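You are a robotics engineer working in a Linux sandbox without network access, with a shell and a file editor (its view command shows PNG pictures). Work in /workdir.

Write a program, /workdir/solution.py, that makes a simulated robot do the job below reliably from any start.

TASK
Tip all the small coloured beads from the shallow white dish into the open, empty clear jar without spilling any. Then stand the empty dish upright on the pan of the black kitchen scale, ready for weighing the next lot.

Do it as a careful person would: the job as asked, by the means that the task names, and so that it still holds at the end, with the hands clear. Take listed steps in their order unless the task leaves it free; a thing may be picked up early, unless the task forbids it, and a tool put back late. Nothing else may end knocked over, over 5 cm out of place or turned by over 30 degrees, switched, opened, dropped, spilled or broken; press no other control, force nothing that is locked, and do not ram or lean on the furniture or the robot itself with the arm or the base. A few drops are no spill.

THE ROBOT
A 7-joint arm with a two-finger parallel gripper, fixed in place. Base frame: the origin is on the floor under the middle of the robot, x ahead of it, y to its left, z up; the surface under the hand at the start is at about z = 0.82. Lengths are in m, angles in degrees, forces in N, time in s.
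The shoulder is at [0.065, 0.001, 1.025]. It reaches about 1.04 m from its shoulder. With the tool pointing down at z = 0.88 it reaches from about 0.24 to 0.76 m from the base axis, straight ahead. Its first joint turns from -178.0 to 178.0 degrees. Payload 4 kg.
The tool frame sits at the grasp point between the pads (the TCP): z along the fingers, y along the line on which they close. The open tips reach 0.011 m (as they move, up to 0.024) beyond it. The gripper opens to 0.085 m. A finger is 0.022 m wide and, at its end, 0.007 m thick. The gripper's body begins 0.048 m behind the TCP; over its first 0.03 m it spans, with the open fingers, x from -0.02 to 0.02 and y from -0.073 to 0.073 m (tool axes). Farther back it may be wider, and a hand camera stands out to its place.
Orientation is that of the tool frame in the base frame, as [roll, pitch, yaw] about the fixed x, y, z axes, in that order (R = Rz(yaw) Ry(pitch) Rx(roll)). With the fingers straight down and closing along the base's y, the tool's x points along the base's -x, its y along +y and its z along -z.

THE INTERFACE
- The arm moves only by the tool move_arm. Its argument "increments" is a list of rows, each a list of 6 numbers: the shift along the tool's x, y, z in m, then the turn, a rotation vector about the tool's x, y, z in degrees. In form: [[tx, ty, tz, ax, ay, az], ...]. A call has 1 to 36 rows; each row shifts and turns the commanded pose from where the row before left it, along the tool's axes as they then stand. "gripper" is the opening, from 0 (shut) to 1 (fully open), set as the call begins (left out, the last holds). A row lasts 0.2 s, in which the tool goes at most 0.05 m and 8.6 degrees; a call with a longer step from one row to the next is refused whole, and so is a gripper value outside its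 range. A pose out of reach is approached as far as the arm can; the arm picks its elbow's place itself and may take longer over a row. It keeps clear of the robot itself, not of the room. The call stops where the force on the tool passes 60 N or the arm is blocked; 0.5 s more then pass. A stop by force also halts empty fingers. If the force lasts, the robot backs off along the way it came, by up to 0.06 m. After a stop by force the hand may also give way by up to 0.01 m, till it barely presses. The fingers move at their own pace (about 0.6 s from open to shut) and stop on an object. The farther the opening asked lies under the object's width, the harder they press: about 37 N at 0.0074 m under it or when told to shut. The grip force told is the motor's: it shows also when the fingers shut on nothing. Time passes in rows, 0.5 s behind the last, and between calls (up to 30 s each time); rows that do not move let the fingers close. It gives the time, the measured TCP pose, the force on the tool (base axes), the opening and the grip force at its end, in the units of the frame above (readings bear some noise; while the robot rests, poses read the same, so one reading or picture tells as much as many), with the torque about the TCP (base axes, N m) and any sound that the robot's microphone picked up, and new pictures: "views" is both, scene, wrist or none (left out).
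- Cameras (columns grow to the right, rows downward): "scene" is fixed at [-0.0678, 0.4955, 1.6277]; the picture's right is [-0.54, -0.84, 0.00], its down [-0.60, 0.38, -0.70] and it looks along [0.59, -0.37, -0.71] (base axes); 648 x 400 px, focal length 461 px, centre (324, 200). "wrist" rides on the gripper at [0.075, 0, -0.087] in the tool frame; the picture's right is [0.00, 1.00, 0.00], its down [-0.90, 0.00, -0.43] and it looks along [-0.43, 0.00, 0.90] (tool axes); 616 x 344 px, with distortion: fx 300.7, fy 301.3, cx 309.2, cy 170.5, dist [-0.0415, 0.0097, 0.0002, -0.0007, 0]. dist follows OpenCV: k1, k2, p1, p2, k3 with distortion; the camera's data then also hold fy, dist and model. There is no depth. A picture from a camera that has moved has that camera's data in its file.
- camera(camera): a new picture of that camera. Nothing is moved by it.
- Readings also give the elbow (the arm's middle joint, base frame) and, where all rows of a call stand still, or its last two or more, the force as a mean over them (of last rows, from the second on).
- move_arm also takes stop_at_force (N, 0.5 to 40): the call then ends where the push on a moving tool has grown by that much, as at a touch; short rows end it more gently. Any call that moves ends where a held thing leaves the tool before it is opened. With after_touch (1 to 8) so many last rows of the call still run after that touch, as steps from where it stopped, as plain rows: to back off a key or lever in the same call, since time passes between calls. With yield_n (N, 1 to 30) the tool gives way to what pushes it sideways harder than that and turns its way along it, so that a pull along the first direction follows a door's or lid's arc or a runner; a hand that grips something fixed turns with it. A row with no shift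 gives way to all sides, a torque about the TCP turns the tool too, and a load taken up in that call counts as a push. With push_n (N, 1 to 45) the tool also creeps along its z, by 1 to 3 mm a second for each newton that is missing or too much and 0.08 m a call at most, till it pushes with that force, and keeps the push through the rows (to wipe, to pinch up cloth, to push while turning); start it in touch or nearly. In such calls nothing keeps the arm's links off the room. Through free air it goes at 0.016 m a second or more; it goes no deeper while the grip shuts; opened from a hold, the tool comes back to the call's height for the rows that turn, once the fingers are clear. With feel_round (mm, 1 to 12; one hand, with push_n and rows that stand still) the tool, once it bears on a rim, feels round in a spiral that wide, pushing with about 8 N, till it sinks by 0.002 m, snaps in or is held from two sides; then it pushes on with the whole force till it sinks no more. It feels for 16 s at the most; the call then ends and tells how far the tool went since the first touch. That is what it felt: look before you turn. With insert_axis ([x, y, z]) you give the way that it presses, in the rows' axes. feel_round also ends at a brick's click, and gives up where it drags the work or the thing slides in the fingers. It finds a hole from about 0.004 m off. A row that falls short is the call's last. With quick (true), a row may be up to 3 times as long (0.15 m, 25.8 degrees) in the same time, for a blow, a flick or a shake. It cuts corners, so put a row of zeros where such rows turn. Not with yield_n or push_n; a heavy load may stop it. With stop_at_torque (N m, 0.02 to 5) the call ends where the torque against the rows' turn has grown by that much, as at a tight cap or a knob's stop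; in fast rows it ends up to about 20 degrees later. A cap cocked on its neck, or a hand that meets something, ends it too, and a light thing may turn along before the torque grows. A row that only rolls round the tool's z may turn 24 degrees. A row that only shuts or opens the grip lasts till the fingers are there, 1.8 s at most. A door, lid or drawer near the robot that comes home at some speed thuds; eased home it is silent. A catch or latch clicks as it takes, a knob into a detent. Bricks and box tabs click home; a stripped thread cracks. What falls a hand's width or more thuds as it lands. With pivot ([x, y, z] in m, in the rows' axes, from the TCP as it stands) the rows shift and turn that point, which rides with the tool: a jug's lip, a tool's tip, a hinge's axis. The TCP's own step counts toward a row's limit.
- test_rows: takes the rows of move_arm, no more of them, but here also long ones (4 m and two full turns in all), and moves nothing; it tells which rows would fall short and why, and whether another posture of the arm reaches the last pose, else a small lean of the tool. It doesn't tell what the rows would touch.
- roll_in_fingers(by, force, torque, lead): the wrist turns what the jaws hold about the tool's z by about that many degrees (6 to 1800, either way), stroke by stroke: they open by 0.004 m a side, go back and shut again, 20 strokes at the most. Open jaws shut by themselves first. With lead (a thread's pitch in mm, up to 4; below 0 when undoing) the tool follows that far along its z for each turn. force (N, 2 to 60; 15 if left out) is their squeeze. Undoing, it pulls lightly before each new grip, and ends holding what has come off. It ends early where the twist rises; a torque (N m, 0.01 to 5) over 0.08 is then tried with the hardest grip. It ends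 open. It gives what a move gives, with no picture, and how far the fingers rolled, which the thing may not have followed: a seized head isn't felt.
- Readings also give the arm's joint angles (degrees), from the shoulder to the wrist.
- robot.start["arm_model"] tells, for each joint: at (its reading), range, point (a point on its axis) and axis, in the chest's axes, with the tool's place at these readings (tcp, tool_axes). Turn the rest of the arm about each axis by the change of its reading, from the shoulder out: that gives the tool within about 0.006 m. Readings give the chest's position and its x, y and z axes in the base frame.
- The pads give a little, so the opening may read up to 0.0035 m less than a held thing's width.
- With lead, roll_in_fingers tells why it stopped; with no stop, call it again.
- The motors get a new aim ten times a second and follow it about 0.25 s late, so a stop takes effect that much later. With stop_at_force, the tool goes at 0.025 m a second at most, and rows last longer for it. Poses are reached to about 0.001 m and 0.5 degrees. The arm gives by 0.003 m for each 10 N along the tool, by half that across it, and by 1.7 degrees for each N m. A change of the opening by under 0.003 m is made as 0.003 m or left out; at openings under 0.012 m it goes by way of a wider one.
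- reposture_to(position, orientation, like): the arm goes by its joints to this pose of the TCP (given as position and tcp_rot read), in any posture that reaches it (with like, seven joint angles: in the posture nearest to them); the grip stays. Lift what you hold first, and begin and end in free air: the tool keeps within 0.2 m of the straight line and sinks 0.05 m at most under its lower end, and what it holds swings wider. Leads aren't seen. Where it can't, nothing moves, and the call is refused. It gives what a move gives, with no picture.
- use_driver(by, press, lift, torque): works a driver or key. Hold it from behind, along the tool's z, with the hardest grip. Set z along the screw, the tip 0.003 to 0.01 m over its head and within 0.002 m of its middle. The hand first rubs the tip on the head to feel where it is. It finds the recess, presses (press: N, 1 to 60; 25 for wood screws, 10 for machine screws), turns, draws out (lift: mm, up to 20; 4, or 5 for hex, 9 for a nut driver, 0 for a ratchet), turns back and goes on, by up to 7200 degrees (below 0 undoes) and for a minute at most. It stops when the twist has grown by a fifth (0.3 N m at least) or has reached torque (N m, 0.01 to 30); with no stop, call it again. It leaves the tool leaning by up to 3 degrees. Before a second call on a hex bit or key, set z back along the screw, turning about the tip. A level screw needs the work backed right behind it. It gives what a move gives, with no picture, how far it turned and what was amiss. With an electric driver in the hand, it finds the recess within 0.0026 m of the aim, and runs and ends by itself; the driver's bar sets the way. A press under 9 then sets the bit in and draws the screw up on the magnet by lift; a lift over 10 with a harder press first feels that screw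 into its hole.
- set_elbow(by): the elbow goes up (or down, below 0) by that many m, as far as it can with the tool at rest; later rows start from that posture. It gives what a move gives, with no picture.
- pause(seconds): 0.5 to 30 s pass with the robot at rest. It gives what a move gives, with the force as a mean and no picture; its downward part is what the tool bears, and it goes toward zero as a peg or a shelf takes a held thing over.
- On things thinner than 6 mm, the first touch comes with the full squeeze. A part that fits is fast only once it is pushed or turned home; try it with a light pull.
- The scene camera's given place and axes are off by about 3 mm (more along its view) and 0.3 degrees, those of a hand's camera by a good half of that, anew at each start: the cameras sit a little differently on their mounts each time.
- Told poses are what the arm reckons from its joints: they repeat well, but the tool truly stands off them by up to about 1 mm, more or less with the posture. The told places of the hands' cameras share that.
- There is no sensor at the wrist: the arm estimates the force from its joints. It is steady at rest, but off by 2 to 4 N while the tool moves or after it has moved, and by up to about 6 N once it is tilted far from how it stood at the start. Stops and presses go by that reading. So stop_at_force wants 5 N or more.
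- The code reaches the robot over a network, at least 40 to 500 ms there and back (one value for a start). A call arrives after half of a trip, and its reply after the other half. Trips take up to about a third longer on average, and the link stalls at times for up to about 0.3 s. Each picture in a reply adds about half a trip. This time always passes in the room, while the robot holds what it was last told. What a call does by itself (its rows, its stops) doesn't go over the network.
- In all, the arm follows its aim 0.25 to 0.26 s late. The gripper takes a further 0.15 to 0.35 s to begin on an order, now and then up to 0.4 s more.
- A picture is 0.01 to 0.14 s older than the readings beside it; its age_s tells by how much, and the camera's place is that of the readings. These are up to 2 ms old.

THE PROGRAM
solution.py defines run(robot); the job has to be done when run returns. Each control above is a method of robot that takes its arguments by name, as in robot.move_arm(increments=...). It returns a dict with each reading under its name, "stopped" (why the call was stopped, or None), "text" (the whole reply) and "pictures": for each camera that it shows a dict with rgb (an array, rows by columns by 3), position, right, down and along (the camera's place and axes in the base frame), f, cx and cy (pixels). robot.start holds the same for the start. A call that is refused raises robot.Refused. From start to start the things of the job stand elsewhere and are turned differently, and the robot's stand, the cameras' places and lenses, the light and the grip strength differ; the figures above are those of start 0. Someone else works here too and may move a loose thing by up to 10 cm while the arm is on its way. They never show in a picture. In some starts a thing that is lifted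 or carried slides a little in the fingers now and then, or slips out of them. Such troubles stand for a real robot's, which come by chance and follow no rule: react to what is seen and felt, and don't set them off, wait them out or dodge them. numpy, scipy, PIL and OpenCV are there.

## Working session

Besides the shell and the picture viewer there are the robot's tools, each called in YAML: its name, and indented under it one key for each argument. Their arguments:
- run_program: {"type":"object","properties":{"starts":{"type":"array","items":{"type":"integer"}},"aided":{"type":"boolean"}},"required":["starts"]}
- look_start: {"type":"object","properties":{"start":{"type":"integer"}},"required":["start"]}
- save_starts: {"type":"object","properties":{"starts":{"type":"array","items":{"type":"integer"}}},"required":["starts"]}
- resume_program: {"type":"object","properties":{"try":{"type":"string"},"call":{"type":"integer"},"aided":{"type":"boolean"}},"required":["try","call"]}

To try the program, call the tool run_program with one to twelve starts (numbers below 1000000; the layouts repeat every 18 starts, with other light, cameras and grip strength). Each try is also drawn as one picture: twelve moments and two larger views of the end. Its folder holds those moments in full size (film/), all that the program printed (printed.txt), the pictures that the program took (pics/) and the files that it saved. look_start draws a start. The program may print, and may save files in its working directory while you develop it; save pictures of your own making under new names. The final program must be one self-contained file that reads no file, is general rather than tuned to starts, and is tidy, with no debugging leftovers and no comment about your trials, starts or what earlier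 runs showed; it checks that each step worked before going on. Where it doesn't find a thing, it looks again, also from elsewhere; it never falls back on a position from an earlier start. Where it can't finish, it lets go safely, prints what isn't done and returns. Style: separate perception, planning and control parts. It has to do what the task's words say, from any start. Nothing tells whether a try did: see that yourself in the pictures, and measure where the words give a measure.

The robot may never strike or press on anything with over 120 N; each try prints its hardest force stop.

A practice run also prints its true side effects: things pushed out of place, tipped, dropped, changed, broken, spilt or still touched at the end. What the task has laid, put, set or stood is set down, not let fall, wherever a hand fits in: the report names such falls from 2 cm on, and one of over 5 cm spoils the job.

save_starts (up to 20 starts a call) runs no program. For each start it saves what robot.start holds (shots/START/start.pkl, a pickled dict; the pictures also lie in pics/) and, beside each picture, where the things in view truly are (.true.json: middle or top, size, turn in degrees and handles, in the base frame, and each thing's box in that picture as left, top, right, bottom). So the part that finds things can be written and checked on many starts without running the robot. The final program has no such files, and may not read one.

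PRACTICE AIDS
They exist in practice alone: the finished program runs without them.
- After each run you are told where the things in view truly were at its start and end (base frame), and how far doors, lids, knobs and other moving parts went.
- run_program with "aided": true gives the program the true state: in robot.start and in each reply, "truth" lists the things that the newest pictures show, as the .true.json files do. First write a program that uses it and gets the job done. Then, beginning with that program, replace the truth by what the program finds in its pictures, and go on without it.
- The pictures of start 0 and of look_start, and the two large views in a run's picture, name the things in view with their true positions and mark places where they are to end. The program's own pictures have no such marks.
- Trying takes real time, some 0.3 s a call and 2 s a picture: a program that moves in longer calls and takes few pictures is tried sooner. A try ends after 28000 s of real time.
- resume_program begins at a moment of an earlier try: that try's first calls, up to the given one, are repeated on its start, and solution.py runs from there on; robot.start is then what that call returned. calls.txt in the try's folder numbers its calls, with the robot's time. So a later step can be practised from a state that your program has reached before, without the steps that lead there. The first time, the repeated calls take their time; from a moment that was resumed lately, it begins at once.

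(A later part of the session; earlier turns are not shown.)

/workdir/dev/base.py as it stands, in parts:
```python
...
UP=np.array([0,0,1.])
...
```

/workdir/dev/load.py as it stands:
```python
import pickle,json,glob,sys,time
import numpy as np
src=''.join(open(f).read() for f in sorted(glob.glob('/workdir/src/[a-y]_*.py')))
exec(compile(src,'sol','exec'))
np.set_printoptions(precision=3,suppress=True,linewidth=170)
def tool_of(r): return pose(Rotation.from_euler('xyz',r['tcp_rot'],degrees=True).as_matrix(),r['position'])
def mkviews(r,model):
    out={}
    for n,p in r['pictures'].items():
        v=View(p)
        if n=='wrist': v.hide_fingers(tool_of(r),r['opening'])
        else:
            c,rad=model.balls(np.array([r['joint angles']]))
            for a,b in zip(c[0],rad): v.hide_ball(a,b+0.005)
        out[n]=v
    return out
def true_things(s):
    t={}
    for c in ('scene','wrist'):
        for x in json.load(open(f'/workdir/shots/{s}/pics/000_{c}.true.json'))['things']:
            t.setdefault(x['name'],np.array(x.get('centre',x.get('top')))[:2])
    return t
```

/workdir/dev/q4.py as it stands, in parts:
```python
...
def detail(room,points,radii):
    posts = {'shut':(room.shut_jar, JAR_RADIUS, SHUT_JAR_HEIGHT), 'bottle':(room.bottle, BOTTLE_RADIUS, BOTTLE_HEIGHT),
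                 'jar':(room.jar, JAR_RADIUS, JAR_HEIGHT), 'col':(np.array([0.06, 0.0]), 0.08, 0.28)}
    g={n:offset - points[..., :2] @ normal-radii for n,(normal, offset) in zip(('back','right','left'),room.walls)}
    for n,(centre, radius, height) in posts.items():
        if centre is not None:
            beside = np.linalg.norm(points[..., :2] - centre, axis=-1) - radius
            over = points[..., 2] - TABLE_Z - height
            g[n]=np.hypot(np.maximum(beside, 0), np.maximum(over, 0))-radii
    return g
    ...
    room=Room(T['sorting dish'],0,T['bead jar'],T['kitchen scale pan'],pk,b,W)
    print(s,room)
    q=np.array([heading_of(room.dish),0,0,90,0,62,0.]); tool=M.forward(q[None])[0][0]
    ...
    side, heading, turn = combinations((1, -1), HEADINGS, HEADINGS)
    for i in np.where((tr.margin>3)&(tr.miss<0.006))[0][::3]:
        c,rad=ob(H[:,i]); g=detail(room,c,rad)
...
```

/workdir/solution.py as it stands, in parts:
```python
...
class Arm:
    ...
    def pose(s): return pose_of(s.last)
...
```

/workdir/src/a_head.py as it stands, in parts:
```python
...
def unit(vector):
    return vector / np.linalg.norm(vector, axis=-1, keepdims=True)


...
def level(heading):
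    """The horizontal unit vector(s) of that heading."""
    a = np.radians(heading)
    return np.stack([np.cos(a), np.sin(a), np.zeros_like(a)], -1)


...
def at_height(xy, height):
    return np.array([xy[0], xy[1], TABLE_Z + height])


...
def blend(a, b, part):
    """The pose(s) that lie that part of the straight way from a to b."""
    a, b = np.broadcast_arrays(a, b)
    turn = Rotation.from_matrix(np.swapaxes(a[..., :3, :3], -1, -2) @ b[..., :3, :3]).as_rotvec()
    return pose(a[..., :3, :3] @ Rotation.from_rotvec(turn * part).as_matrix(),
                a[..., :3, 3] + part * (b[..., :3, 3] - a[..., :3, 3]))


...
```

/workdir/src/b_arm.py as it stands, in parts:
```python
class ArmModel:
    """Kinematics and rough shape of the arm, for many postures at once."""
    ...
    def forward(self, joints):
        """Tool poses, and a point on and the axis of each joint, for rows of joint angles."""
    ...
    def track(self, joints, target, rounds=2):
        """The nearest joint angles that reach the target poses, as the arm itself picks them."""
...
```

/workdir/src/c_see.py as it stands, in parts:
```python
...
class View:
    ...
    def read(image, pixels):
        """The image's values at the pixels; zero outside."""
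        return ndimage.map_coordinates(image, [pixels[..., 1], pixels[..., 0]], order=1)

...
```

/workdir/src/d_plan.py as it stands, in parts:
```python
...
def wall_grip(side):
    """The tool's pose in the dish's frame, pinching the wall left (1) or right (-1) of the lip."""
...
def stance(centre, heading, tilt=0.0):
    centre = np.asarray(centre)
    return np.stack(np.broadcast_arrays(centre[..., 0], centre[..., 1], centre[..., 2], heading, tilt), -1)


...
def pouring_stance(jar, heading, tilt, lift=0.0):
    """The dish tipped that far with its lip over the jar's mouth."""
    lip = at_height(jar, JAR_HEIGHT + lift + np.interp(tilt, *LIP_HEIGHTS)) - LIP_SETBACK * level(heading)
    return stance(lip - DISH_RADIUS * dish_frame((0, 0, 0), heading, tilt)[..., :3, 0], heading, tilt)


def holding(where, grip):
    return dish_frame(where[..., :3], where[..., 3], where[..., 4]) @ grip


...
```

```bash
cd /workdir; sed -i "s/'col':(np.array(\[0.06, 0.0\]), 0.08, 0.28)}/'col':ROBOT_COLUMN,'mast':ROBOT_MAST}/; s/\[0\]\[::3\]:/[0][::4]:/; s/print(s,room)/print(s,room.dish,room.jar,room.shut_jar,room.walls[0])/" dev/q4.py; python3 dev/q4.py 6 8 12 13 14 | sed 's/np.float64//g'
```

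```text
6 [0.346 0.293] [0.523 0.426] [0.479 0.592] (array([0.701, 0.713]), (0.8025826755681175))
1 -90.0 -105.0 m11 c0.008 h-0.009 [-35. 110. -83. 124.  45. -32. -66.] {'back': ((0.008), 34, 4)}
1 -90.0 -45.0 m11 c0.005 h0.029 [  2.  93. -56.  25. -45. 100. -33.] {'bottle': ((0.005), 44, 15)}
1 -75.0 -60.0 m20 c0.032 h0.031 [-15.  88. -62.  62. -44.  72. -15.] {}
1 -60.0 -75.0 m29 c0.018 h0.034 [-29.  96. -78.  87. -39.  42.  -4.] {'back': ((0.018), 34, 4)}
1 -45.0 -90.0 m9 c0.010 h-0.053 [-35. 117. -97. 107.  -5.   7. -20.] {'back': ((0.01), 34, 4)}
1 -30.0 -105.0 m19 c0.008 h0.021 [-34. 106. -79. 124.  50. -36. -73.] {'back': ((0.008), 34, 4)}
1 -30.0 -45.0 m17 c0.005 h0.029 [  2.  94. -58.  25. -43. 100. -33.] {'bottle': ((0.005), 44, 15)}
1 -15.0 -60.0 m15 c0.032 h0.031 [-15.  89. -63.  62. -43.  71. -15.] {}
1 0.0 -75.0 m4 c0.018 h0.033 [-29.  98. -80.  87. -35.  40.  -7.] {'back': ((0.018), 34, 4)}
-1 -180.0 -210.0 m12 c-0.023 h0.033 [106.  85.  62.  74.  49.  65.   9.] {'shut': ((0.017), 44, 8)}
-1 -165.0 -225.0 m3 c-0.024 h0.030 [91. 87. 55. 43. 47. 91. 26.] {'shut': ((-0.024), 43, 8)}
-1 -165.0 -165.0 m3 c-0.056 h0.031 [115.  91.  69. 131. -47. -58.  79.] {'back': ((0.008), 34, 3), 'mast': ((-0.001), 39, 20)}
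-1 105.0 180.0 m10 c-0.056 h-0.062 [125. 116.  98. 116.  -3.  -2.  29.] {'back': ((0.011), 34, 3), 'mast': ((0.013), 39, 20)}
-1 120.0 165.0 m26 c-0.056 h0.035 [120.  98.  83.  97.  39.  31.   2.] {'back': ((0.019), 34, 3)}
-1 135.0 150.0 m38 c-0.024 h0.033 [106.  86.  64.  74.  47.  64.  10.] {'shut': ((0.017), 44, 8)}
-1 150.0 135.0 m27 c-0.024 h0.030 [91. 88. 56. 43. 46. 90. 26.] {'shut': ((-0.024), 43, 8)}
-1 150.0 195.0 m12 c-0.050 h0.032 [114.  88.  65. 131. -49. -61.  82.] {'back': ((0.008), 34, 3), 'mast': ((0.001), 39, 20)}
-1 165.0 180.0 m10 c-0.056 h-0.063 [125. 116.  98. 116.   1.  -2.  24.] {'back': ((0.011), 34, 3), 'mast': ((0.013), 39, 20)}
8 [0.323 0.452] [0.553 0.434] [0.478 0.598] (array([0.707, 0.707]), (0.8007521712089943))
1 -60.0 -120.0 m6 c-0.017 h0.040 [  12.   64.  -18.  131.   30. -111. -116.] {'back': ((-0.017), 34, 4)}
1 -60.0 -60.0 m10 c0.004 h0.031 [-10.  88. -56.  53. -49.  78. -17.] {'back': ((0.004), 34, 4)}
1 -45.0 -75.0 m25 c-0.010 h0.035 [-24.  91. -70.  80. -48.  50.  -1.] {'back': ((-0.01), 34, 4)}
1 -30.0 -90.0 m13 c-0.019 h-0.030 [-32. 113. -95. 101. -22.  11.  -6.] {'back': ((-0.019), 34, 4)}
1 -15.0 -105.0 m10 c-0.021 h-0.046 [-33. 116. -90. 118.  38. -23. -56.] {'back': ((-0.021), 34, 4)}
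1 0.0 -120.0 m9 c-0.017 h0.039 [   6.   66.  -25.  130.   33. -108. -109.] {'back': ((-0.017), 34, 4), 'mast': ((0.018), 14, 20)}
1 0.0 -60.0 m32 c0.003 h0.031 [ -9.  86. -52.  53. -53.  80. -16.] {'back': ((0.003), 34, 4), 'mast': ((0.018), 14, 20)}
1 15.0 -75.0 m20 c-0.010 h0.037 [-21.  84. -57.  80. -63.  59.   6.] {'back': ((-0.01), 34, 4), 'mast': ((0.017), 19, 20)}
1 45.0 -60.0 m6 c0.003 h0.032 [ -5.  81. -35.  53. -69.  88. -11.] {'back': ((0.003), 34, 4)}
-1 -180.0 -180.0 m10 c-0.056 h-0.063 [120. 116.  99. 113.  -9.  -3.  33.] {'back': ((-0.019), 34, 3)}
-1 75.0 165.0 m7 c-0.034 h0.040 [109.  81.  60.  94.  74.  51. -20.] {'back': ((-0.01), 34, 3)}
-1 105.0 180.0 m9 c-0.056 h-0.067 [120. 117. 100. 113.   2.  -3.  22.] {'back': ((-0.019), 34, 3)}
-1 120.0 165.0 m27 c-0.056 h0.034 [116.  99.  85.  94.  38.  29.   3.] {'back': ((-0.01), 34, 3)}
-1 135.0 150.0 m39 c-0.013 h0.032 [103.  87.  67.  70.  45.  62.  12.] {'back': ((0.004), 34, 3), 'shut': ((-0.013), 44, 8)}
-1 150.0 135.0 m27 c-0.025 h0.029 [87. 90. 59. 35. 44. 90. 30.] {'back': ((0.008), 44, 8), 'shut': ((-0.025), 43, 8)}
-1 150.0 195.0 m16 c-0.021 h0.034 [104.  80.  57. 128. -48. -72.  91.] {'back': ((-0.021), 34, 3)}
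-1 165.0 180.0 m10 c-0.056 h-0.063 [120. 116.  99. 113.  -9.  -3.  34.] {'back': ((-0.019), 34, 3)}
12 [0.199 0.412] [0.31  0.253] [0.334 0.523] (array([0.698, 0.716]), (0.8006969513770085))
1 0.0 150.0 m12 c-0.056 h0.037 [117.  67.  33.  99.  37. 105.  78.] {'mast': ((-0.039), 39, 20)}
-1 -165.0 -225.0 m4 c-0.018 h0.040 [ 99.  63.   7.  96.  61. 113. -20.] {'shut': ((-0.018), 16, 3)}
-1 -150.0 -210.0 m7 c-0.019 h0.040 [104.  60.   1. 111.  65. 110. -34.] {'shut': ((-0.01), 17, 6), 'mast': ((0.009), 40, 20)}
-1 120.0 165.0 m9 c-0.037 h0.040 [110.  60.  -2. 126.  68. 106. -49.] {'jar': ((0.002), 17, 6), 'mast': ((-0.006), 40, 20)}
-1 150.0 135.0 m6 c-0.010 h0.040 [101.  63.   9.  96.  60. 111. -19.] {'jar': ((0.011), 17, 7), 'mast': ((0.017), 39, 20)}
-1 165.0 150.0 m9 c-0.025 h0.040 [106.  60.   4. 111.  64. 108. -33.] {'mast': ((0.0), 40, 20)}
13 [0.271 0.346] [0.31  0.195] [0.38  0.499] (array([0.711, 0.703]), (0.8008963843155743))
1 -30.0 135.0 m10 c-0.045 h0.035 [112.  70.  38.  97.  30. 107.  84.] {'mast': ((-0.029), 39, 20)}
1 0.0 135.0 m12 c-0.071 h0.031 [123.  82.  61.  97.  21.  98. 104.] {'mast': ((-0.071), 37, 20)}
14 [0.546 0.429] [0.45  0.362] [0.456 0.561] (array([0.712, 0.703]), (0.8529761464246814))
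1 -45.0 -90.0 m21 c-0.019 h0.040 [-43.  88. -62. 122. -86.  42.  51.] {'shut': ((-0.019), 17, 5)}
1 -30.0 -90.0 m21 c-0.032 h0.040 [-41.  84. -58. 122. -87.  47.  51.] {'shut': ((-0.032), 16, 4)}
1 -15.0 -90.0 m20 c-0.015 h0.040 [-38.  79. -52. 122. -89.  55.  52.] {'shut': ((-0.015), 16, 4)}
1 0.0 -90.0 m20 c-0.006 h0.041 [-39.  80. -53. 122. -89.  54.  52.] {'shut': ((0.017), 15, 4), 'jar': ((-0.006), 17, 7)}
1 15.0 -90.0 m20 c-0.032 h0.040 [-39.  81. -54. 122. -89.  52.  52.] {'jar': ((-0.032), 17, 7)}
1 30.0 -90.0 m8 c-0.037 h0.040 [  -1.   60.    2.  123. -103.  109.   45.] {'jar': ((-0.037), 17, 5)}
1 45.0 165.0 m8 c-0.037 h0.040 [ 93.  64.  13.  93.  67. 106.  69.] {'jar': ((-0.037), 17, 5)}
1 75.0 165.0 m5 c-0.030 h0.038 [102.  67.  27.  94.  61.  96.  74.] {'jar': ((-0.03), 17, 4)}
-1 -15.0 -60.0 m5 c-0.021 h0.032 [ -8.  77. -32.  64. -51. 112. -95.] {'shut': ((0.02), 17, 7), 'jar': ((-0.021), 15, 1)}
-1 0.0 150.0 m4 c-0.032 h0.040 [ 81.  65.  -6.  90.  92. 113. -16.] {'jar': ((-0.032), 16, 3)}
-1 15.0 165.0 m3 c-0.037 h0.040 [ 81.  61.  -9. 110. 100. 114. -31.] {'jar': ((-0.037), 17, 5)}
-1 30.0 165.0 m3 c-0.037 h0.040 [ 81.  61.  -9. 110. 100. 114. -31.] {'jar': ((-0.037), 17, 5)}
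-1 60.0 120.0 m4 c-0.026 h0.030 [ 84.  83.  29.  41.  64. 113.  24.] {'shut': ((-0.021), 43, 8), 'jar': ((-0.026), 17, 7)}
-1 60.0 180.0 m14 c-0.026 h0.040 [ 99.  62.  16. 128. 103.  95. -55.] {'jar': ((-0.026), 17, 7)}
-1 75.0 165.0 m31 c-0.056 h0.040 [116.  70.  43. 111.  80.  68. -31.] {'jar': ((0.004), 17, 7), 'mast': ((-0.018), 39, 20)}
-1 90.0 150.0 m35 c-0.026 h0.038 [106.  70.  36.  91.  69.  82. -11.] {}
-1 105.0 135.0 m23 c0.004 h0.033 [98. 76. 36. 69. 60. 94.  7.] {}
-1 120.0 120.0 m7 c-0.021 h0.030 [ 87.  84.  39.  41.  56. 110.  26.] {'shut': ((-0.021), 43, 8)}
-1 120.0 180.0 m13 c-0.065 h0.040 [122.  74.  48. 129.  99.  62. -61.] {'mast': ((-0.065), 39, 20)}
-1 135.0 165.0 m23 c-0.056 h0.040 [119.  72.  48. 111.  77.  63. -30.] {'mast': ((-0.027), 39, 20)}
```

```bash
cd /workdir; cat > dev/q6.py <<'EOF'
exec(open('/workdir/dev/load.py').read())
st=pickle.load(open(f'shots/1/start.pkl','rb')); M=ArmModel(st)
t,P,A=M.forward(np.zeros((1,7))); print(t[0],P[0],A[0],M.limits.T)
S=np.array([0.06,0,1.025]); L1,L2,L3=0.4208,0.3143,np.linalg.norm(t[0,:3,3]-P[0,5])
print(L3)
def feas(tool):
    z=tool[...,:3,2]; W=tool[...,:3,3]-L3*z; d=W-S; D=np.linalg.norm(d,axis=-1,keepdims=True); u=d/D
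    a=(L1**2-L2**2+D**2)/(2*D); h=np.sqrt(np.maximum(L1**2-a**2,0))
    j4=180-np.degrees(np.arccos(np.clip((L1**2+L2**2-D[...,0]**2)/(2*L1*L2),-1,1)))
    e1=unit(UP-u*(u@UP)[...,None]); e2=np.cross(u,e1); best=-99
    for sw in np.radians(np.arange(-80,81,10)):
        E=S+a*u+h*(np.cos(sw)*e1+np.sin(sw)*e2)
        j6=np.degrees(np.arccos(np.sum(unit(W-E)*z,-1)))
        best=np.maximum(best,np.where(E[...,2]>1.02,117-j6,-99))
    return np.minimum(best,np.minimum(145-j4,j4-10)),W[...,2]-TABLE_Z-0.055
for kap in (0,25,40,50):
  for gam in (90,135,180):
    GRIP_BEARING,GRIP_SLANT=gam,kap; g=wall_grip(1)
    print('gam',gam,'kap',kap, 'head@140 %.3f'%feas(holding(pouring_stance((0.5,0),0.,138.),g))[1])
    for r in (0.36,0.45,0.6,0.7,0.79):
        hs=np.arange(-180,180,15.)
        m=np.min([feas(holding(pouring_stance((r,0),hs,tl),g))[0] for tl in (65.,80.,100.,120.,138.)],0)
        print('   r',r,' '.join('%d:%d'%(h,x) for h,x in zip(hs,m) if x>0))
EOF
python3 dev/q6.py
```

```text
[[-1.     0.    -0.     0.06 ]
 [-0.    -1.    -0.     0.001]
 [-0.    -0.     1.     2.069]
 [ 0.     0.     0.     1.   ]] [[ 0.06  -0.     0.896]
 [ 0.06  -0.006  1.025]
 [ 0.06  -0.012  1.235]
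 [ 0.06  -0.006  1.445]
 [ 0.06   0.001  1.654]
 [ 0.06   0.001  1.76 ]
 [ 0.06   0.001  1.927]] [[ 0.  0.  1.]
 [-0.  1.  0.]
 [-0. -0. -1.]
 [-0.  1.  0.]
 [-0.  0. -1.]
 [-0.  1.  0.]
 [ 0.  0. -1.]] [[-175. -126. -175.    2. -175. -117. -175.]
 [ 175.  126.  175.  145.  175.  117.  175.]]
0.30950018493952697
gam 90 kap 0 head@140 -0.129
   r 0.36 -150:7 -135:6 60:2 75:6 90:1
   r 0.45 -165:5 -150:9 -135:2 75:6 90:6
   r 0.6 -180:4 -165:8 -150:5 75:1 90:7 105:8
   r 0.7 -180:7 -165:10 90:0 105:8 120:3
   r 0.79 -180:7 105:6 120:9 135:1 165:6
gam 135 kap 0 head@140 -0.049
   r 0.36 -150:5 -135:18 -120:24 -105:13 -90:2 60:6 75:18 90:14 105:5
   r 0.45 -150:12 -135:28 -120:22 -105:10 60:2 75:15 90:25 105:15 120:1
   r 0.6 -180:1 -165:15 -150:32 -135:31 -120:17 75:4 90:24 105:36 120:20 135:5
   r 0.7 -180:17 -165:30 -150:38 -135:29 90:16 105:34 120:36 135:22 150:12 165:4
   r 0.79 -180:31 -165:41 -150:30 105:27 120:41 135:37 150:23 165:14
gam 180 kap 0 head@140 -0.018
   r 0.36 -135:0 -120:12 -105:23 -90:21 -75:9 75:9 90:21 105:25 120:14 135:1
   r 0.45 -135:7 -120:21 -105:33 -90:19 -75:0 75:0 90:18 105:33 120:23 135:9
   r 0.6 -150:8 -135:25 -120:42 -105:29 -90:7 90:2 105:28 120:44 135:27 150:10
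   r 0.7 -180:0 -165:11 -150:23 -135:40 -120:42 -105:20 105:15 120:41 135:43 150:25 165:12
   r 0.79 -180:19 -165:27 -150:39 -135:39 -120:24 120:18 135:36 150:41 165:28
gam 90 kap 25 head@140 -0.023
   r 0.36 -150:13 -135:26 -120:33 -105:20 -90:8 45:5 60:18 75:15 90:7
   r 0.45 -165:6 -150:21 -135:36 -120:30 -105:12 60:15 75:26 90:17 105:7
   r 0.6 -180:6 -165:22 -150:41 -135:41 -120:19 75:20 90:39 105:27 120:12
   r 0.7 -180:22 -165:38 -150:43 -135:18 75:10 90:34 105:43 120:28 135:15 150:8 165:11
   r 0.79 -180:37 -165:33 90:25 105:53 120:44 135:30 150:24 165:27
gam 135 kap 25 head@140 0.027
   r 0.36 -135:5 -120:17 -105:28 -90:32 -75:18 -60:3 75:12 90:25 105:22 120:11
   r 0.45 -135:11 -120:26 -105:40 -90:29 -75:10 75:4 90:24 105:34 120:20 135:5
   r 0.6 -150:11 -135:29 -120:48 -105:37 -90:12 90:12 105:37 120:40 135:22 150:5
   r 0.7 -180:6 -165:13 -150:27 -135:44 -120:42 -105:30 105:28 120:49 135:37 150:21 165:10
   r 0.79 -180:23 -165:29 -150:29 -135:16 120:18 135:30 150:37 165:26
gam 180 kap 25 head@140 -0.006
   r 0.36 -105:3 -90:12 -75:19 -60:20 -45:8 90:0 105:12 120:25 135:22 150:9
   r 0.45 -105:12 -90:22 -75:30 -60:16 105:8 120:24 135:32 150:16 165:0
   r 0.6 -180:1 -135:1 -120:17 -105:32 -90:42 -75:25 120:17 135:36 150:35 165:17
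   r 0.7 -180:17 -165:8 -150:8 -135:17 -120:33 -105:49 -90:39 -75:2 135:24 150:44 165:32
   r 0.79 -180:33 -165:24 -150:24 -135:33 -120:49 -105:52 -90:22 165:31
gam 90 kap 40 head@140 0.053
   r 0.36 -150:10 -135:24 -120:36 -105:32 -90:18 -75:5 45:7 60:21 75:15 90:10 105:3
   r 0.45 -165:1 -150:17 -135:33 -120:41 -105:28 -90:10 60:17 75:26 90:20 105:11
   r 0.6 -180:3 -165:19 -150:37 -135:36 -120:23 -105:10 60:0 75:27 90:43 105:31 120:15 135:0
   r 0.7 -180:19 -165:34 -150:23 75:14 90:45 105:48 120:30 135:16 150:8 165:9
   r 0.79 -180:23 90:33 105:56 120:46 135:32 150:24 165:25
gam 135 kap 40 head@140 0.082
   r 0.36 -120:9 -105:19 -90:26 -75:29 -60:20 -45:6 75:5 90:19 105:31 120:21 135:8
   r 0.45 -135:0 -120:16 -105:30 -90:39 -75:30 -60:11 90:16 105:34 120:30 135:15
   r 0.6 -150:2 -135:18 -120:35 -105:54 -90:39 -75:12 90:0 105:26 120:35 135:34 150:16 165:0
   r 0.7 -180:6 -165:7 -150:17 -135:33 -120:50 -105:46 -90:21 105:5 120:19 135:30 150:31 165:15
   r 0.79 -180:12 -165:18 -150:20 -135:19 -120:14 -105:1
gam 180 kap 40 head@140 0.013
   r 0.36 -75:6 -60:15 -45:24 -30:11 105:2 120:17 135:31 150:21 165:7
   r 0.45 -90:8 -75:16 -60:26 -45:19 -30:4 120:11 135:31 150:29 165:14
   r 0.6 -180:14 -120:4 -105:17 -90:29 -75:38 -60:27 135:21 150:43 165:32
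   r 0.7 -180:30 -165:16 -150:8 -135:10 -120:20 -105:34 -90:46 -75:41 150:18 165:44
   r 0.79 -180:35 -165:32 -150:25 -135:26 -120:36 -105:50 -90:55 -75:20
gam 90 kap 50 head@140 0.106
   r 0.36 -150:8 -135:21 -120:34 -105:38 -90:24 -75:11 45:7 60:19 75:15 90:12 105:5
   r 0.45 -150:15 -135:31 -120:39 -105:34 -90:17 60:17 75:26 90:22 105:14
   r 0.6 -165:15 -150:33 -135:28 -120:19 -105:11 75:27 90:46 105:34 120:18 135:2
   r 0.7 -180:15 -165:23 75:13 90:45 105:51 120:34 135:18 150:7 165:6
   r 0.79 90:29 105:46 120:44 135:33 150:24 165:12
gam 135 kap 50 head@140 0.121
   r 0.36 -120:2 -105:13 -90:20 -75:22 -60:25 -45:16 -30:3 75:1 90:15 105:29 120:26 135:14 150:1
   r 0.45 -120:9 -105:23 -90:32 -75:34 -60:23 -45:5 90:10 105:28 120:35 135:22 150:6
   r 0.6 -135:11 -120:28 -105:45 -90:54 -75:29 105:12 120:20 135:28 150:22 165:5
   r 0.7 -180:8 -165:5 -150:12 -135:26 -120:44 -105:54 -90:40 150:14 165:20
   r 0.79 -150:7 -135:17 -120:22 -105:22
gam 180 kap 50 head@140 0.031
   r 0.36 -180:1 -60:7 -45:17 -30:25 -15:12 120:10 135:24 150:28 165:14
   r 0.45 -180:7 -75:6 -60:16 -45:28 -30:19 -15:1 120:5 135:22 150:38 165:22
   r 0.6 -180:24 -165:8 -105:8 -90:19 -75:27 -60:38 -45:22 135:7 150:30 165:42
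   r 0.7 -180:40 -165:24 -150:12 -135:8 -120:14 -105:25 -90:36 -75:44 -60:36 165:29
   r 0.79 -180:20 -165:40 -150:29 -135:25 -120:30 -105:42 -90:53 -75:44
```

```bash
cd /workdir; cat > dev/e5.py <<'EOF'

import pickle
def tool_of(r): return pose(Rotation.from_euler('xyz',r['tcp_rot'],degrees=True).as_matrix(),r['position'])
def run(robot):
    log=[]
    last=robot.start
    for side,rad,az,rel,lift in [(1,0.36,20,-75,0.06),(1,0.36,20,-100,0.06),(-1,0.40,20,-115,0.06),(1,0.6,25,-100,0.06),(1,0.62,25,-130,0.06),(-1,0.45,20,100,0.06)]:
        g=wall_grip(side); jar=rad*level(az)[:2]; h=az+rel
        p0=holding(stance(at_height(jar,0.28),h,45.),g)
        M=ArmModel(robot.start)
        q=np.array([[az,0,0,90,0,62,0.]]); t0=M.forward(q)[0][0]
        for k in np.linspace(0,1,20): q=M.track(q,blend(t0,p0,k))
        try:
            last=robot.reposture_to(position=list(p0[:3,3]),orientation=list(Rotation.from_matrix(p0[:3,:3]).as_euler('xyz',degrees=True)),like=list(q[0]))
        except robot.Refused as e:
            print('refused',e); continue
        print(side,rad,rel,np.round(q[0]),last['joint angles'])
        aim=tool_of(last); seq=[(aim,last['joint angles'],last['t'])]
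        p1=holding(pouring_stance(jar,h,55.,lift),g)
        path=[blend(p0,p1,k) for k in np.linspace(0,1,13)[1:]]+[holding(pouring_stance(jar,h,t,lift),g) for t in np.r_[np.arange(57.5,145.1,2.5),np.arange(142.5,54,-2.5)]]+[blend(p1,p0,k) for k in np.linspace(0,1,13)[1:]]
        for i in range(0,len(path),4):
            rows=[]
            for p in path[i:i+4]:
                d=np.linalg.inv(aim)@p; aim=p
                rows.append([*map(float,d[:3,3]),*map(float,Rotation.from_matrix(d[:3,:3]).as_rotvec(degrees=True))])
            last=robot.move_arm(increments=rows)
            seq.append((aim,last['joint angles'],last['t']))
            if last['stopped'] or 'out of reach' in last['text']: print(i,last['text']); break
        log.append(seq)
    pickle.dump((log,robot.start['arm_model'],robot.start['chest axes'],robot.start['chest position']),open('log.pkl','wb'))
EOF
cat src/[a-d]_*.py dev/e5.py > solution.py
```

```text
(no output)
```

run_program:
  starts: [6]
  aided: true

```text
start 6: the program ran to its end; ended at 244 s after 150 calls; force stops 0; side effects: none; picture: runs/006_start6/film.png
truly, at the start (base frame, m): sorting dish middle [0.346, 0.293, 0.841], turned 61.0 degrees; bead jar middle [0.523, 0.426, 0.869], turned 35.0 degrees; kitchen scale pan top [0.663, 0.168, 0.838], turned -45.0 degrees
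truly, at the end (base frame, m): sorting dish middle [0.346, 0.293, 0.841], turned 61.0 degrees; bead jar middle [0.523, 0.426, 0.869], turned 35.0 degrees; kitchen scale pan top [0.663, 0.168, 0.838], turned -45.0 degrees; kitchen scale tare button middle [0.629, 0.056, 0.839], slid to -0.0 (shut 0.0, open 0.002); kitchen scale middle [0.651, 0.156, 0.829], turned -45.0 degrees; spray bottle trigger middle [0.872, 0.104, 1.045], turned to -0.0 degrees (shut 0.0, open 20.0); jar lid middle [0.658, 0.375, 0.827], turned -45.0 degrees; top craft chest drawer middle [0.532, 0.178, 0.696], slid to 0.0 (shut 0.0, open 0.373)
truly, parts that move: top craft chest drawer slides from 0 (shut) to 373 (open) mm: 0 at the start, 0 to 0 on the way, 0 at the end; spray bottle trigger turns from 0 (shut) to 20 (open) degrees: -0 at the start, -0 to -0 on the way, -0 at the end; kitchen scale tare button slides from 0 (shut) to 2 (open) mm: -0 at the start, -0 to -0 on the way, -0 at the end
1 0.36 -75 [ 21.  -7.  -4.  99.  -6.  75. -32.] [23.4, -7.1, -1.6, 98.4, -5.2, 74.8, -32.3]
1 0.36 -100 [ 21.  -6.  -6.  98.   2.  74. -62.] [19.5, -5.9, -8.0, 97.3, 1.1, 73.9, -60.7]
-1 0.4 -115 [  29.   10.    8.   81.  -10.  102. -164.] [25.8, 10.0, 4.6, 80.9, -9.8, 101.3, -163.8]
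1 0.6 -100 [ 33.  28.   5.  55.  -1.  82. -57.] [32.0, 27.9, 3.5, 55.2, -0.5, 82.0, -57.4]
1 0.62 -130 [ 35.  35.   9.  44.   3.  89. -86.] [35.5, 34.4, 9.9, 44.2, 2.6, 89.0, -86.0]
-1 0.45 100 [18.  6. -1. 86. -0. 73. 54.] [14.8, 5.7, -5.1, 85.9, 0.2, 73.3, 53.3]
```

```bash
cd /workdir; cat > dev/q7.py <<'EOF'
exec(open('/workdir/dev/load.py').read())
log,am,ca,cp=pickle.load(open('runs/006_start6/log.pkl','rb'))
M=ArmModel({'arm_model':am,'chest axes':ca,'chest position':cp})
def null(q):
    t,P,A=M.forward(q[None]); J=np.concatenate([np.cross(A[0],t[0,:3,3]-P[0]),A[0]],1).T
    n=np.linalg.svd(J)[2][-1]; return n*np.sign(n[0]+n[2]*0+1e-9)
for seq in log:
    print()
    for (a,qa,ta),(b,qb,tb) in list(zip(seq,seq[1:]))[:17]:
        q=M.track(np.array([qa]),a,4); 
        for k in np.linspace(0,1,9)[1:]: q=M.track(q,blend(a,b,k))
        qr=M.track(np.array([qb]),b,4); n=null(qr[0])
        print(np.round(qb).astype(int),'d_null %.1f'%((qr[0]-q[0])@n),np.round(n,2),'dt %.1f'%(tb-ta),'elb %.2f'%M.forward(qr)[1][0,3,2])
EOF
python3 dev/q7.py
```

```text
[ 23  -7   0 101  -9  72 -31] d_null -0.0 [ 0.75 -0.02  0.64  0.02  0.11 -0.02 -0.13] dt 1.4 elb 1.44
[ 23  -7   0 104 -12  71 -29] d_null -0.0 [ 0.75 -0.02  0.64  0.02  0.1  -0.03 -0.12] dt 1.5 elb 1.44
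[ 23  -6   1 106 -16  69 -27] d_null 0.0 [ 0.74 -0.02  0.65  0.02  0.09 -0.03 -0.11] dt 1.4 elb 1.44
[ 19  -3   9 107 -27  73 -13] d_null -0.1 [ 0.73 -0.03  0.68  0.02  0.04 -0.02 -0.05] dt 1.5 elb 1.45
[ 13   3  16 107 -36  81   0] d_null -0.1 [ 0.69 -0.01  0.72  0.02 -0.02  0.03  0.04] dt 1.4 elb 1.44
[  7  10  19 106 -42  89   9] d_null -0.1 [ 0.63  0.02  0.75  0.02 -0.07  0.1   0.11] dt 1.5 elb 1.44
[  0  18  20 104 -47  98  16] d_null -0.1 [ 0.58  0.04  0.77  0.02 -0.1   0.18  0.17] dt 1.4 elb 1.42
[ -6  26  18 102 -49 105  20] d_null -2.6 [ 0.54  0.05  0.77  0.02 -0.12  0.25  0.22] dt 1.5 elb 1.40
[-13  34  13 100 -51 110  21] d_null -5.4 [ 0.5   0.04  0.76  0.02 -0.13  0.3   0.25] dt 1.4 elb 1.37
[-22  42   3  97 -51 112  20] d_null -11.3 [ 0.48 -0.01  0.74  0.02 -0.16  0.33  0.29] dt 1.5 elb 1.34
[-28  50  -7  95 -50 112  17] d_null -11.2 [ 0.45 -0.06  0.72  0.02 -0.19  0.36  0.32] dt 1.5 elb 1.29
[-34  56 -16  94 -51 113  11] d_null -11.3 [ 0.42 -0.12  0.7   0.02 -0.21  0.39  0.34] dt 1.4 elb 1.26
[-39  53 -24  95 -46 104  10] d_null -11.6 [ 0.41 -0.17  0.71  0.02 -0.24  0.35  0.35] dt 1.5 elb 1.28
[-38  45 -23  97 -44 100   9] d_null 0.1 [ 0.43 -0.15  0.72  0.02 -0.23  0.32  0.33] dt 1.4 elb 1.33
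[-37  36 -23  99 -43  97   8] d_null 0.1 [ 0.47 -0.14  0.74  0.02 -0.22  0.28  0.3 ] dt 1.5 elb 1.37
[-35  28 -24 100 -41  93   7] d_null 0.1 [ 0.51 -0.13  0.75  0.02 -0.19  0.23  0.26] dt 1.4 elb 1.40
[-33  19 -24 103 -40  88   6] d_null 0.1 [ 0.56 -0.11  0.76  0.02 -0.16  0.18  0.21] dt 1.5 elb 1.42

[ 19  -6  -7 100  -2  70 -60] d_null -0.1 [ 0.75 -0.01  0.65  0.02  0.1  -0.   -0.12] dt 1.4 elb 1.44
[ 19  -6  -6 103  -6  66 -58] d_null -0.1 [ 0.75 -0.01  0.65  0.02  0.11 -0.01 -0.12] dt 1.5 elb 1.44
[ 19  -6  -6 106 -10  63 -56] d_null -0.0 [ 0.74 -0.01  0.65  0.02  0.11 -0.02 -0.12] dt 1.4 elb 1.44
[ 16  -8   4 111 -24  61 -39] d_null -0.1 [ 0.75 -0.02  0.64  0.02  0.12 -0.05 -0.13] dt 1.5 elb 1.44
[ 12  -6  14 115 -36  66 -22] d_null -0.1 [ 0.74 -0.04  0.66  0.02  0.08 -0.06 -0.09] dt 1.4 elb 1.44
[  7  -1  22 118 -46  73  -6] d_null 0.0 [ 0.71 -0.02  0.7   0.02  0.02 -0.01 -0.01] dt 1.5 elb 1.45
[  0   6  27 119 -53  84   7] d_null -0.1 [ 0.66  0.02  0.74  0.02 -0.03  0.09  0.06] dt 1.4 elb 1.44
[ -5  15  32 120 -57  95  18] d_null 3.3 [ 0.6   0.08  0.76  0.02 -0.05  0.21  0.13] dt 1.5 elb 1.43
[-12  25  31 120 -59 104  27] d_null -0.4 [ 0.54  0.11  0.75  0.02 -0.05  0.3   0.19] dt 1.4 elb 1.40
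[-22  34  23 119 -59 109  32] d_null -7.6 [ 0.52  0.1   0.74  0.02 -0.05  0.36  0.22] dt 1.5 elb 1.37
[-32  43  12 118 -58 110  35] d_null -11.1 [ 0.51  0.05  0.71  0.02 -0.06  0.4   0.26] dt 1.4 elb 1.33
[-39  49   1 117 -58 110  32] d_null -11.3 [ 0.5  -0.01  0.7   0.02 -0.07  0.43  0.28] dt 1.5 elb 1.30
[-41  43  -1 118 -57 103  30] d_null -5.9 [ 0.51 -0.03  0.72  0.02 -0.09  0.39  0.26] dt 1.5 elb 1.33
[-38  33   0 119 -57  99  26] d_null 0.0 [ 0.54 -0.02  0.74  0.02 -0.09  0.33  0.21] dt 1.4 elb 1.38
[-35  23   1 119 -56  94  20] d_null -0.1 [ 0.58 -0.02  0.75  0.02 -0.08  0.26  0.17] dt 1.5 elb 1.41
[-30  14   1 119 -55  88  14] d_null -0.0 [ 0.62 -0.02  0.75  0.02 -0.07  0.17  0.12] dt 1.4 elb 1.43
[-26   6  -1 118 -52  81   5] d_null 0.1 [ 0.67 -0.02  0.74  0.02 -0.04  0.08  0.06] dt 1.5 elb 1.44

[  25   10    4   84  -12   98 -162] d_null 0.0 [ 0.62 -0.01  0.76  0.02 -0.1   0.03  0.14] dt 1.5 elb 1.44
[  25   10    4   86  -15   94 -161] d_null -0.0 [ 0.62 -0.01  0.76  0.02 -0.1   0.04  0.13] dt 1.4 elb 1.44
[  24   10    4   90  -18   90 -158] d_null 0.0 [ 0.63 -0.01  0.76  0.02 -0.1   0.04  0.13] dt 1.5 elb 1.44
[  17    7    7   96  -26   87 -145] d_null -0.1 [ 0.65 -0.01  0.75  0.02 -0.07  0.05  0.1 ] dt 1.4 elb 1.44
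[  10    6   11  102  -34   87 -130] d_null -0.0 [ 0.66 -0.01  0.74  0.02 -0.06  0.06  0.08] dt 1.5 elb 1.44
[   3    8   14  108  -40   90 -115] d_null -0.1 [ 0.65  0.    0.75  0.02 -0.06  0.08  0.1 ] dt 1.5 elb 1.44
[  -1   12   21  111  -45   95 -101] d_null 4.9 [ 0.62  0.03  0.76  0.02 -0.06  0.13  0.13] dt 1.4 elb 1.44
[ -8  18  22 114 -48 102 -87] d_null -0.1 [ 0.59  0.05  0.76  0.02 -0.06  0.2   0.18] dt 1.5 elb 1.42
[-15  26  21 115 -49 107 -75] d_null -0.1 [ 0.55  0.07  0.75  0.02 -0.05  0.26  0.24] dt 1.4 elb 1.40
[-24  34  15 116 -48 110 -65] d_null -5.8 [ 0.52  0.05  0.74  0.02 -0.04  0.3   0.29] dt 1.5 elb 1.37
[-34  43   4 116 -47 109 -60] d_null -10.8 [ 0.51  0.    0.72  0.02 -0.05  0.34  0.33] dt 1.4 elb 1.33
[-42  50  -7 115 -46 109 -59] d_null -11.7 [ 0.49 -0.07  0.7   0.02 -0.06  0.37  0.37] dt 1.5 elb 1.30
[-42  44  -8 115 -46 103 -66] d_null -5.3 [ 0.5  -0.07  0.71  0.02 -0.09  0.34  0.34] dt 1.5 elb 1.33
[-39  34  -7 116 -46 101 -74] d_null 0.3 [ 0.53 -0.06  0.74  0.02 -0.09  0.29  0.28] dt 1.4 elb 1.37
[-35  26  -6 115 -46  98 -83] d_null 0.2 [ 0.56 -0.05  0.75  0.02 -0.09  0.24  0.23] dt 1.5 elb 1.40
[-30  18  -6 113 -45  95 -94] d_null 0.2 [ 0.59 -0.04  0.76  0.02 -0.08  0.18  0.18] dt 1.4 elb 1.42
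[ -24   12   -7  110  -43   91 -105] d_null 0.1 [ 0.62 -0.04  0.75  0.02 -0.08  0.13  0.13] dt 1.5 elb 1.44

[ 31  28   3  58  -3  79 -58] d_null -0.1 [ 0.41 -0.01  0.77  0.02 -0.42  0.01  0.25] dt 1.4 elb 1.40
[ 30  27   1  61  -6  75 -57] d_null -0.0 [ 0.42 -0.02  0.76  0.02 -0.42  0.03  0.26] dt 1.5 elb 1.40
[ 28  27   0  65  -9  71 -56] d_null 0.1 [ 0.43 -0.02  0.75  0.02 -0.42  0.04  0.27] dt 1.4 elb 1.40
[ 19  26  -3  70 -20  67 -48] d_null -0.1 [ 0.45 -0.03  0.75  0.02 -0.4   0.09  0.27] dt 1.5 elb 1.40
[  9  26  -7  75 -31  65 -37] d_null 0.0 [ 0.46 -0.05  0.74  0.02 -0.39  0.14  0.26] dt 1.4 elb 1.40
[  0  28 -10  79 -42  66 -27] d_null -0.0 [ 0.45 -0.06  0.74  0.02 -0.38  0.2   0.24] dt 1.5 elb 1.40
[ -7  32 -13  81 -50  69 -19] d_null -0.0 [ 0.44 -0.08  0.74  0.02 -0.37  0.25  0.22] dt 1.5 elb 1.38
[-14  37 -16  83 -58  73 -12] d_null 0.0 [ 0.42 -0.1   0.73  0.02 -0.38  0.3   0.2 ] dt 1.4 elb 1.36
[-18  42 -17  84 -64  78  -6] d_null 2.1 [ 0.41 -0.11  0.73  0.02 -0.38  0.35  0.18] dt 1.5 elb 1.34
[-22  49 -20  84 -68  82  -2] d_null -0.1 [ 0.39 -0.13  0.71  0.02 -0.39  0.39  0.16] dt 1.4 elb 1.30
[-24  56 -22  83 -71  86   2] d_null -0.1 [ 0.37 -0.14  0.69  0.02 -0.4   0.43  0.15] dt 1.5 elb 1.26
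[-26  62 -25  83 -74  91   2] d_null -0.1 [ 0.35 -0.16  0.68  0.02 -0.41  0.45  0.13] dt 1.4 elb 1.22
[-24  57 -22  83 -70  86   2] d_null -0.1 [ 0.37 -0.15  0.69  0.02 -0.4   0.43  0.15] dt 1.5 elb 1.26
[-22  49 -20  84 -68  82  -2] d_null -0.0 [ 0.39 -0.13  0.71  0.02 -0.39  0.39  0.16] dt 1.4 elb 1.30
[-18  42 -17  83 -63  78  -6] d_null -0.1 [ 0.41 -0.11  0.73  0.02 -0.38  0.35  0.18] dt 1.6 elb 1.34
[-13  36 -15  82 -58  74 -12] d_null -0.0 [ 0.43 -0.09  0.74  0.02 -0.37  0.3   0.19] dt 1.5 elb 1.36
[ -7  32 -12  81 -51  70 -19] d_null -0.0 [ 0.44 -0.07  0.74  0.02 -0.37  0.25  0.21] dt 1.4 elb 1.38

[ 35  34   9  48   1  84 -87] d_null 0.1 [ 0.33  0.01  0.77  0.02 -0.49 -0.    0.25] dt 1.4 elb 1.38
[ 35  33   8  53  -1  78 -87] d_null -0.0 [ 0.36  0.01  0.76  0.02 -0.48  0.    0.26] dt 1.5 elb 1.38
[ 34  32   8  57  -2  72 -88] d_null 0.0 [ 0.37  0.    0.75  0.02 -0.48  0.01  0.27] dt 1.4 elb 1.38
[ 28  25   4  72 -10  58 -82] d_null 0.0 [ 0.44 -0.01  0.73  0.02 -0.43  0.05  0.29] dt 1.5 elb 1.41
[ 18  21  -1  84 -22  47 -70] d_null -0.1 [ 0.49 -0.02  0.71  0.02 -0.4   0.09  0.29] dt 1.5 elb 1.42
[  6  18  -9  94 -41  39 -51] d_null 0.1 [ 0.52 -0.05  0.71  0.02 -0.36  0.15  0.27] dt 1.4 elb 1.42
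[ -7  19 -17 102 -62  38 -28] d_null 0.0 [ 0.54 -0.08  0.73  0.02 -0.29  0.22  0.19] dt 1.5 elb 1.42
[-18  22 -22 109 -82  43  -5] d_null 0.1 [ 0.55 -0.1   0.75  0.02 -0.18  0.3   0.06] dt 1.5 elb 1.42
[-25  28 -25 115 -94  50  12] d_null -2.4 [ 0.53 -0.14  0.74  0.02 -0.12  0.37 -0.04] dt 1.4 elb 1.40
[ -29   36  -26  119 -101   60   25] d_null 0.2 [ 0.5  -0.16  0.72  0.02 -0.09  0.43 -0.1 ] dt 1.5 elb 1.37
[ -32   46  -26  120 -102   70   34] d_null 0.2 [ 0.47 -0.19  0.69  0.02 -0.11  0.49 -0.12] dt 1.4 elb 1.32
[ -34   53  -28  120 -102   78   38] d_null 0.1 [ 0.44 -0.21  0.66  0.02 -0.14  0.53 -0.12] dt 1.5 elb 1.28
[ -32   46  -26  120 -102   70   34] d_null 0.2 [ 0.47 -0.19  0.69  0.02 -0.11  0.49 -0.12] dt 1.5 elb 1.32
[ -29   36  -25  118 -100   61   24] d_null 0.2 [ 0.5  -0.16  0.72  0.02 -0.09  0.43 -0.1 ] dt 1.4 elb 1.37
[-24  28 -24 114 -94  51  11] d_null 0.2 [ 0.53 -0.13  0.74  0.02 -0.11  0.37 -0.04] dt 1.5 elb 1.40
[-18  22 -22 109 -81  42  -6] d_null 0.2 [ 0.55 -0.11  0.75  0.02 -0.19  0.3   0.06] dt 1.5 elb 1.42
[ -8  19 -18 102 -62  37 -28] d_null 0.0 [ 0.54 -0.08  0.73  0.02 -0.29  0.22  0.19] dt 1.4 elb 1.42

[16  6 -5 88  4 70 52] d_null -0.0 [ 0.66 -0.03  0.74  0.02 -0.1  -0.01  0.09] dt 1.5 elb 1.44
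[16  6 -6 91  8 67 50] d_null -0.1 [ 0.66 -0.03  0.74  0.02 -0.1  -0.01  0.1 ] dt 1.4 elb 1.44
[17  6 -6 94 12 64 48] d_null 0.0 [ 0.66 -0.03  0.74  0.02 -0.11 -0.02  0.1 ] dt 1.5 elb 1.44
[25  6 -9 97 26 64 33] d_null -0.1 [ 0.65 -0.03  0.74  0.02 -0.11 -0.04  0.1 ] dt 1.5 elb 1.44
[ 33   9 -11 100  40  68  18] d_null -0.0 [ 0.64 -0.04  0.75  0.02 -0.12 -0.09  0.11] dt 1.4 elb 1.44
[ 44  13 -10 102  49  75   7] d_null 4.1 [ 0.61 -0.05  0.76  0.02 -0.14 -0.14  0.13] dt 1.5 elb 1.43
[ 51  18 -11 102  56  83  -1] d_null -0.1 [ 0.57 -0.06  0.76  0.02 -0.16 -0.21  0.14] dt 1.4 elb 1.42
[ 57  25 -10 103  61  91  -8] d_null -0.0 [ 0.54 -0.06  0.76  0.02 -0.17 -0.27  0.15] dt 1.5 elb 1.41
[ 62  32  -9 102  64  98 -12] d_null -0.0 [ 0.51 -0.06  0.75  0.02 -0.18 -0.33  0.16] dt 1.5 elb 1.38
[ 67  40  -7 102  66 103 -16] d_null 0.0 [ 0.48 -0.06  0.74  0.02 -0.2  -0.39  0.17] dt 1.4 elb 1.35
[ 75  48   4 101  66 104 -17] d_null 11.4 [ 0.47  0.    0.72  0.02 -0.22 -0.42  0.2 ] dt 1.5 elb 1.31
[ 82  54  15 100  65 104 -14] d_null 11.5 [ 0.45  0.07  0.7   0.02 -0.23 -0.45  0.21] dt 1.4 elb 1.27
[ 81  48  12 101  63  99 -15] d_null -0.1 [ 0.46  0.05  0.71  0.02 -0.23 -0.42  0.21] dt 1.5 elb 1.30
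[ 78  40  11 102  62  94 -12] d_null -0.2 [ 0.48  0.04  0.74  0.02 -0.21 -0.37  0.2 ] dt 1.4 elb 1.35
[ 75  32   9 103  60  90  -8] d_null -0.1 [ 0.51  0.02  0.75  0.02 -0.2  -0.32  0.19] dt 1.5 elb 1.38
[ 71  25   8 103  57  84  -3] d_null -0.2 [ 0.55  0.01  0.76  0.02 -0.18 -0.25  0.17] dt 1.4 elb 1.41
[ 65  18   8 102  52  78   2] d_null -0.2 [ 0.58  0.    0.76  0.02 -0.16 -0.19  0.15] dt 1.5 elb 1.42
```

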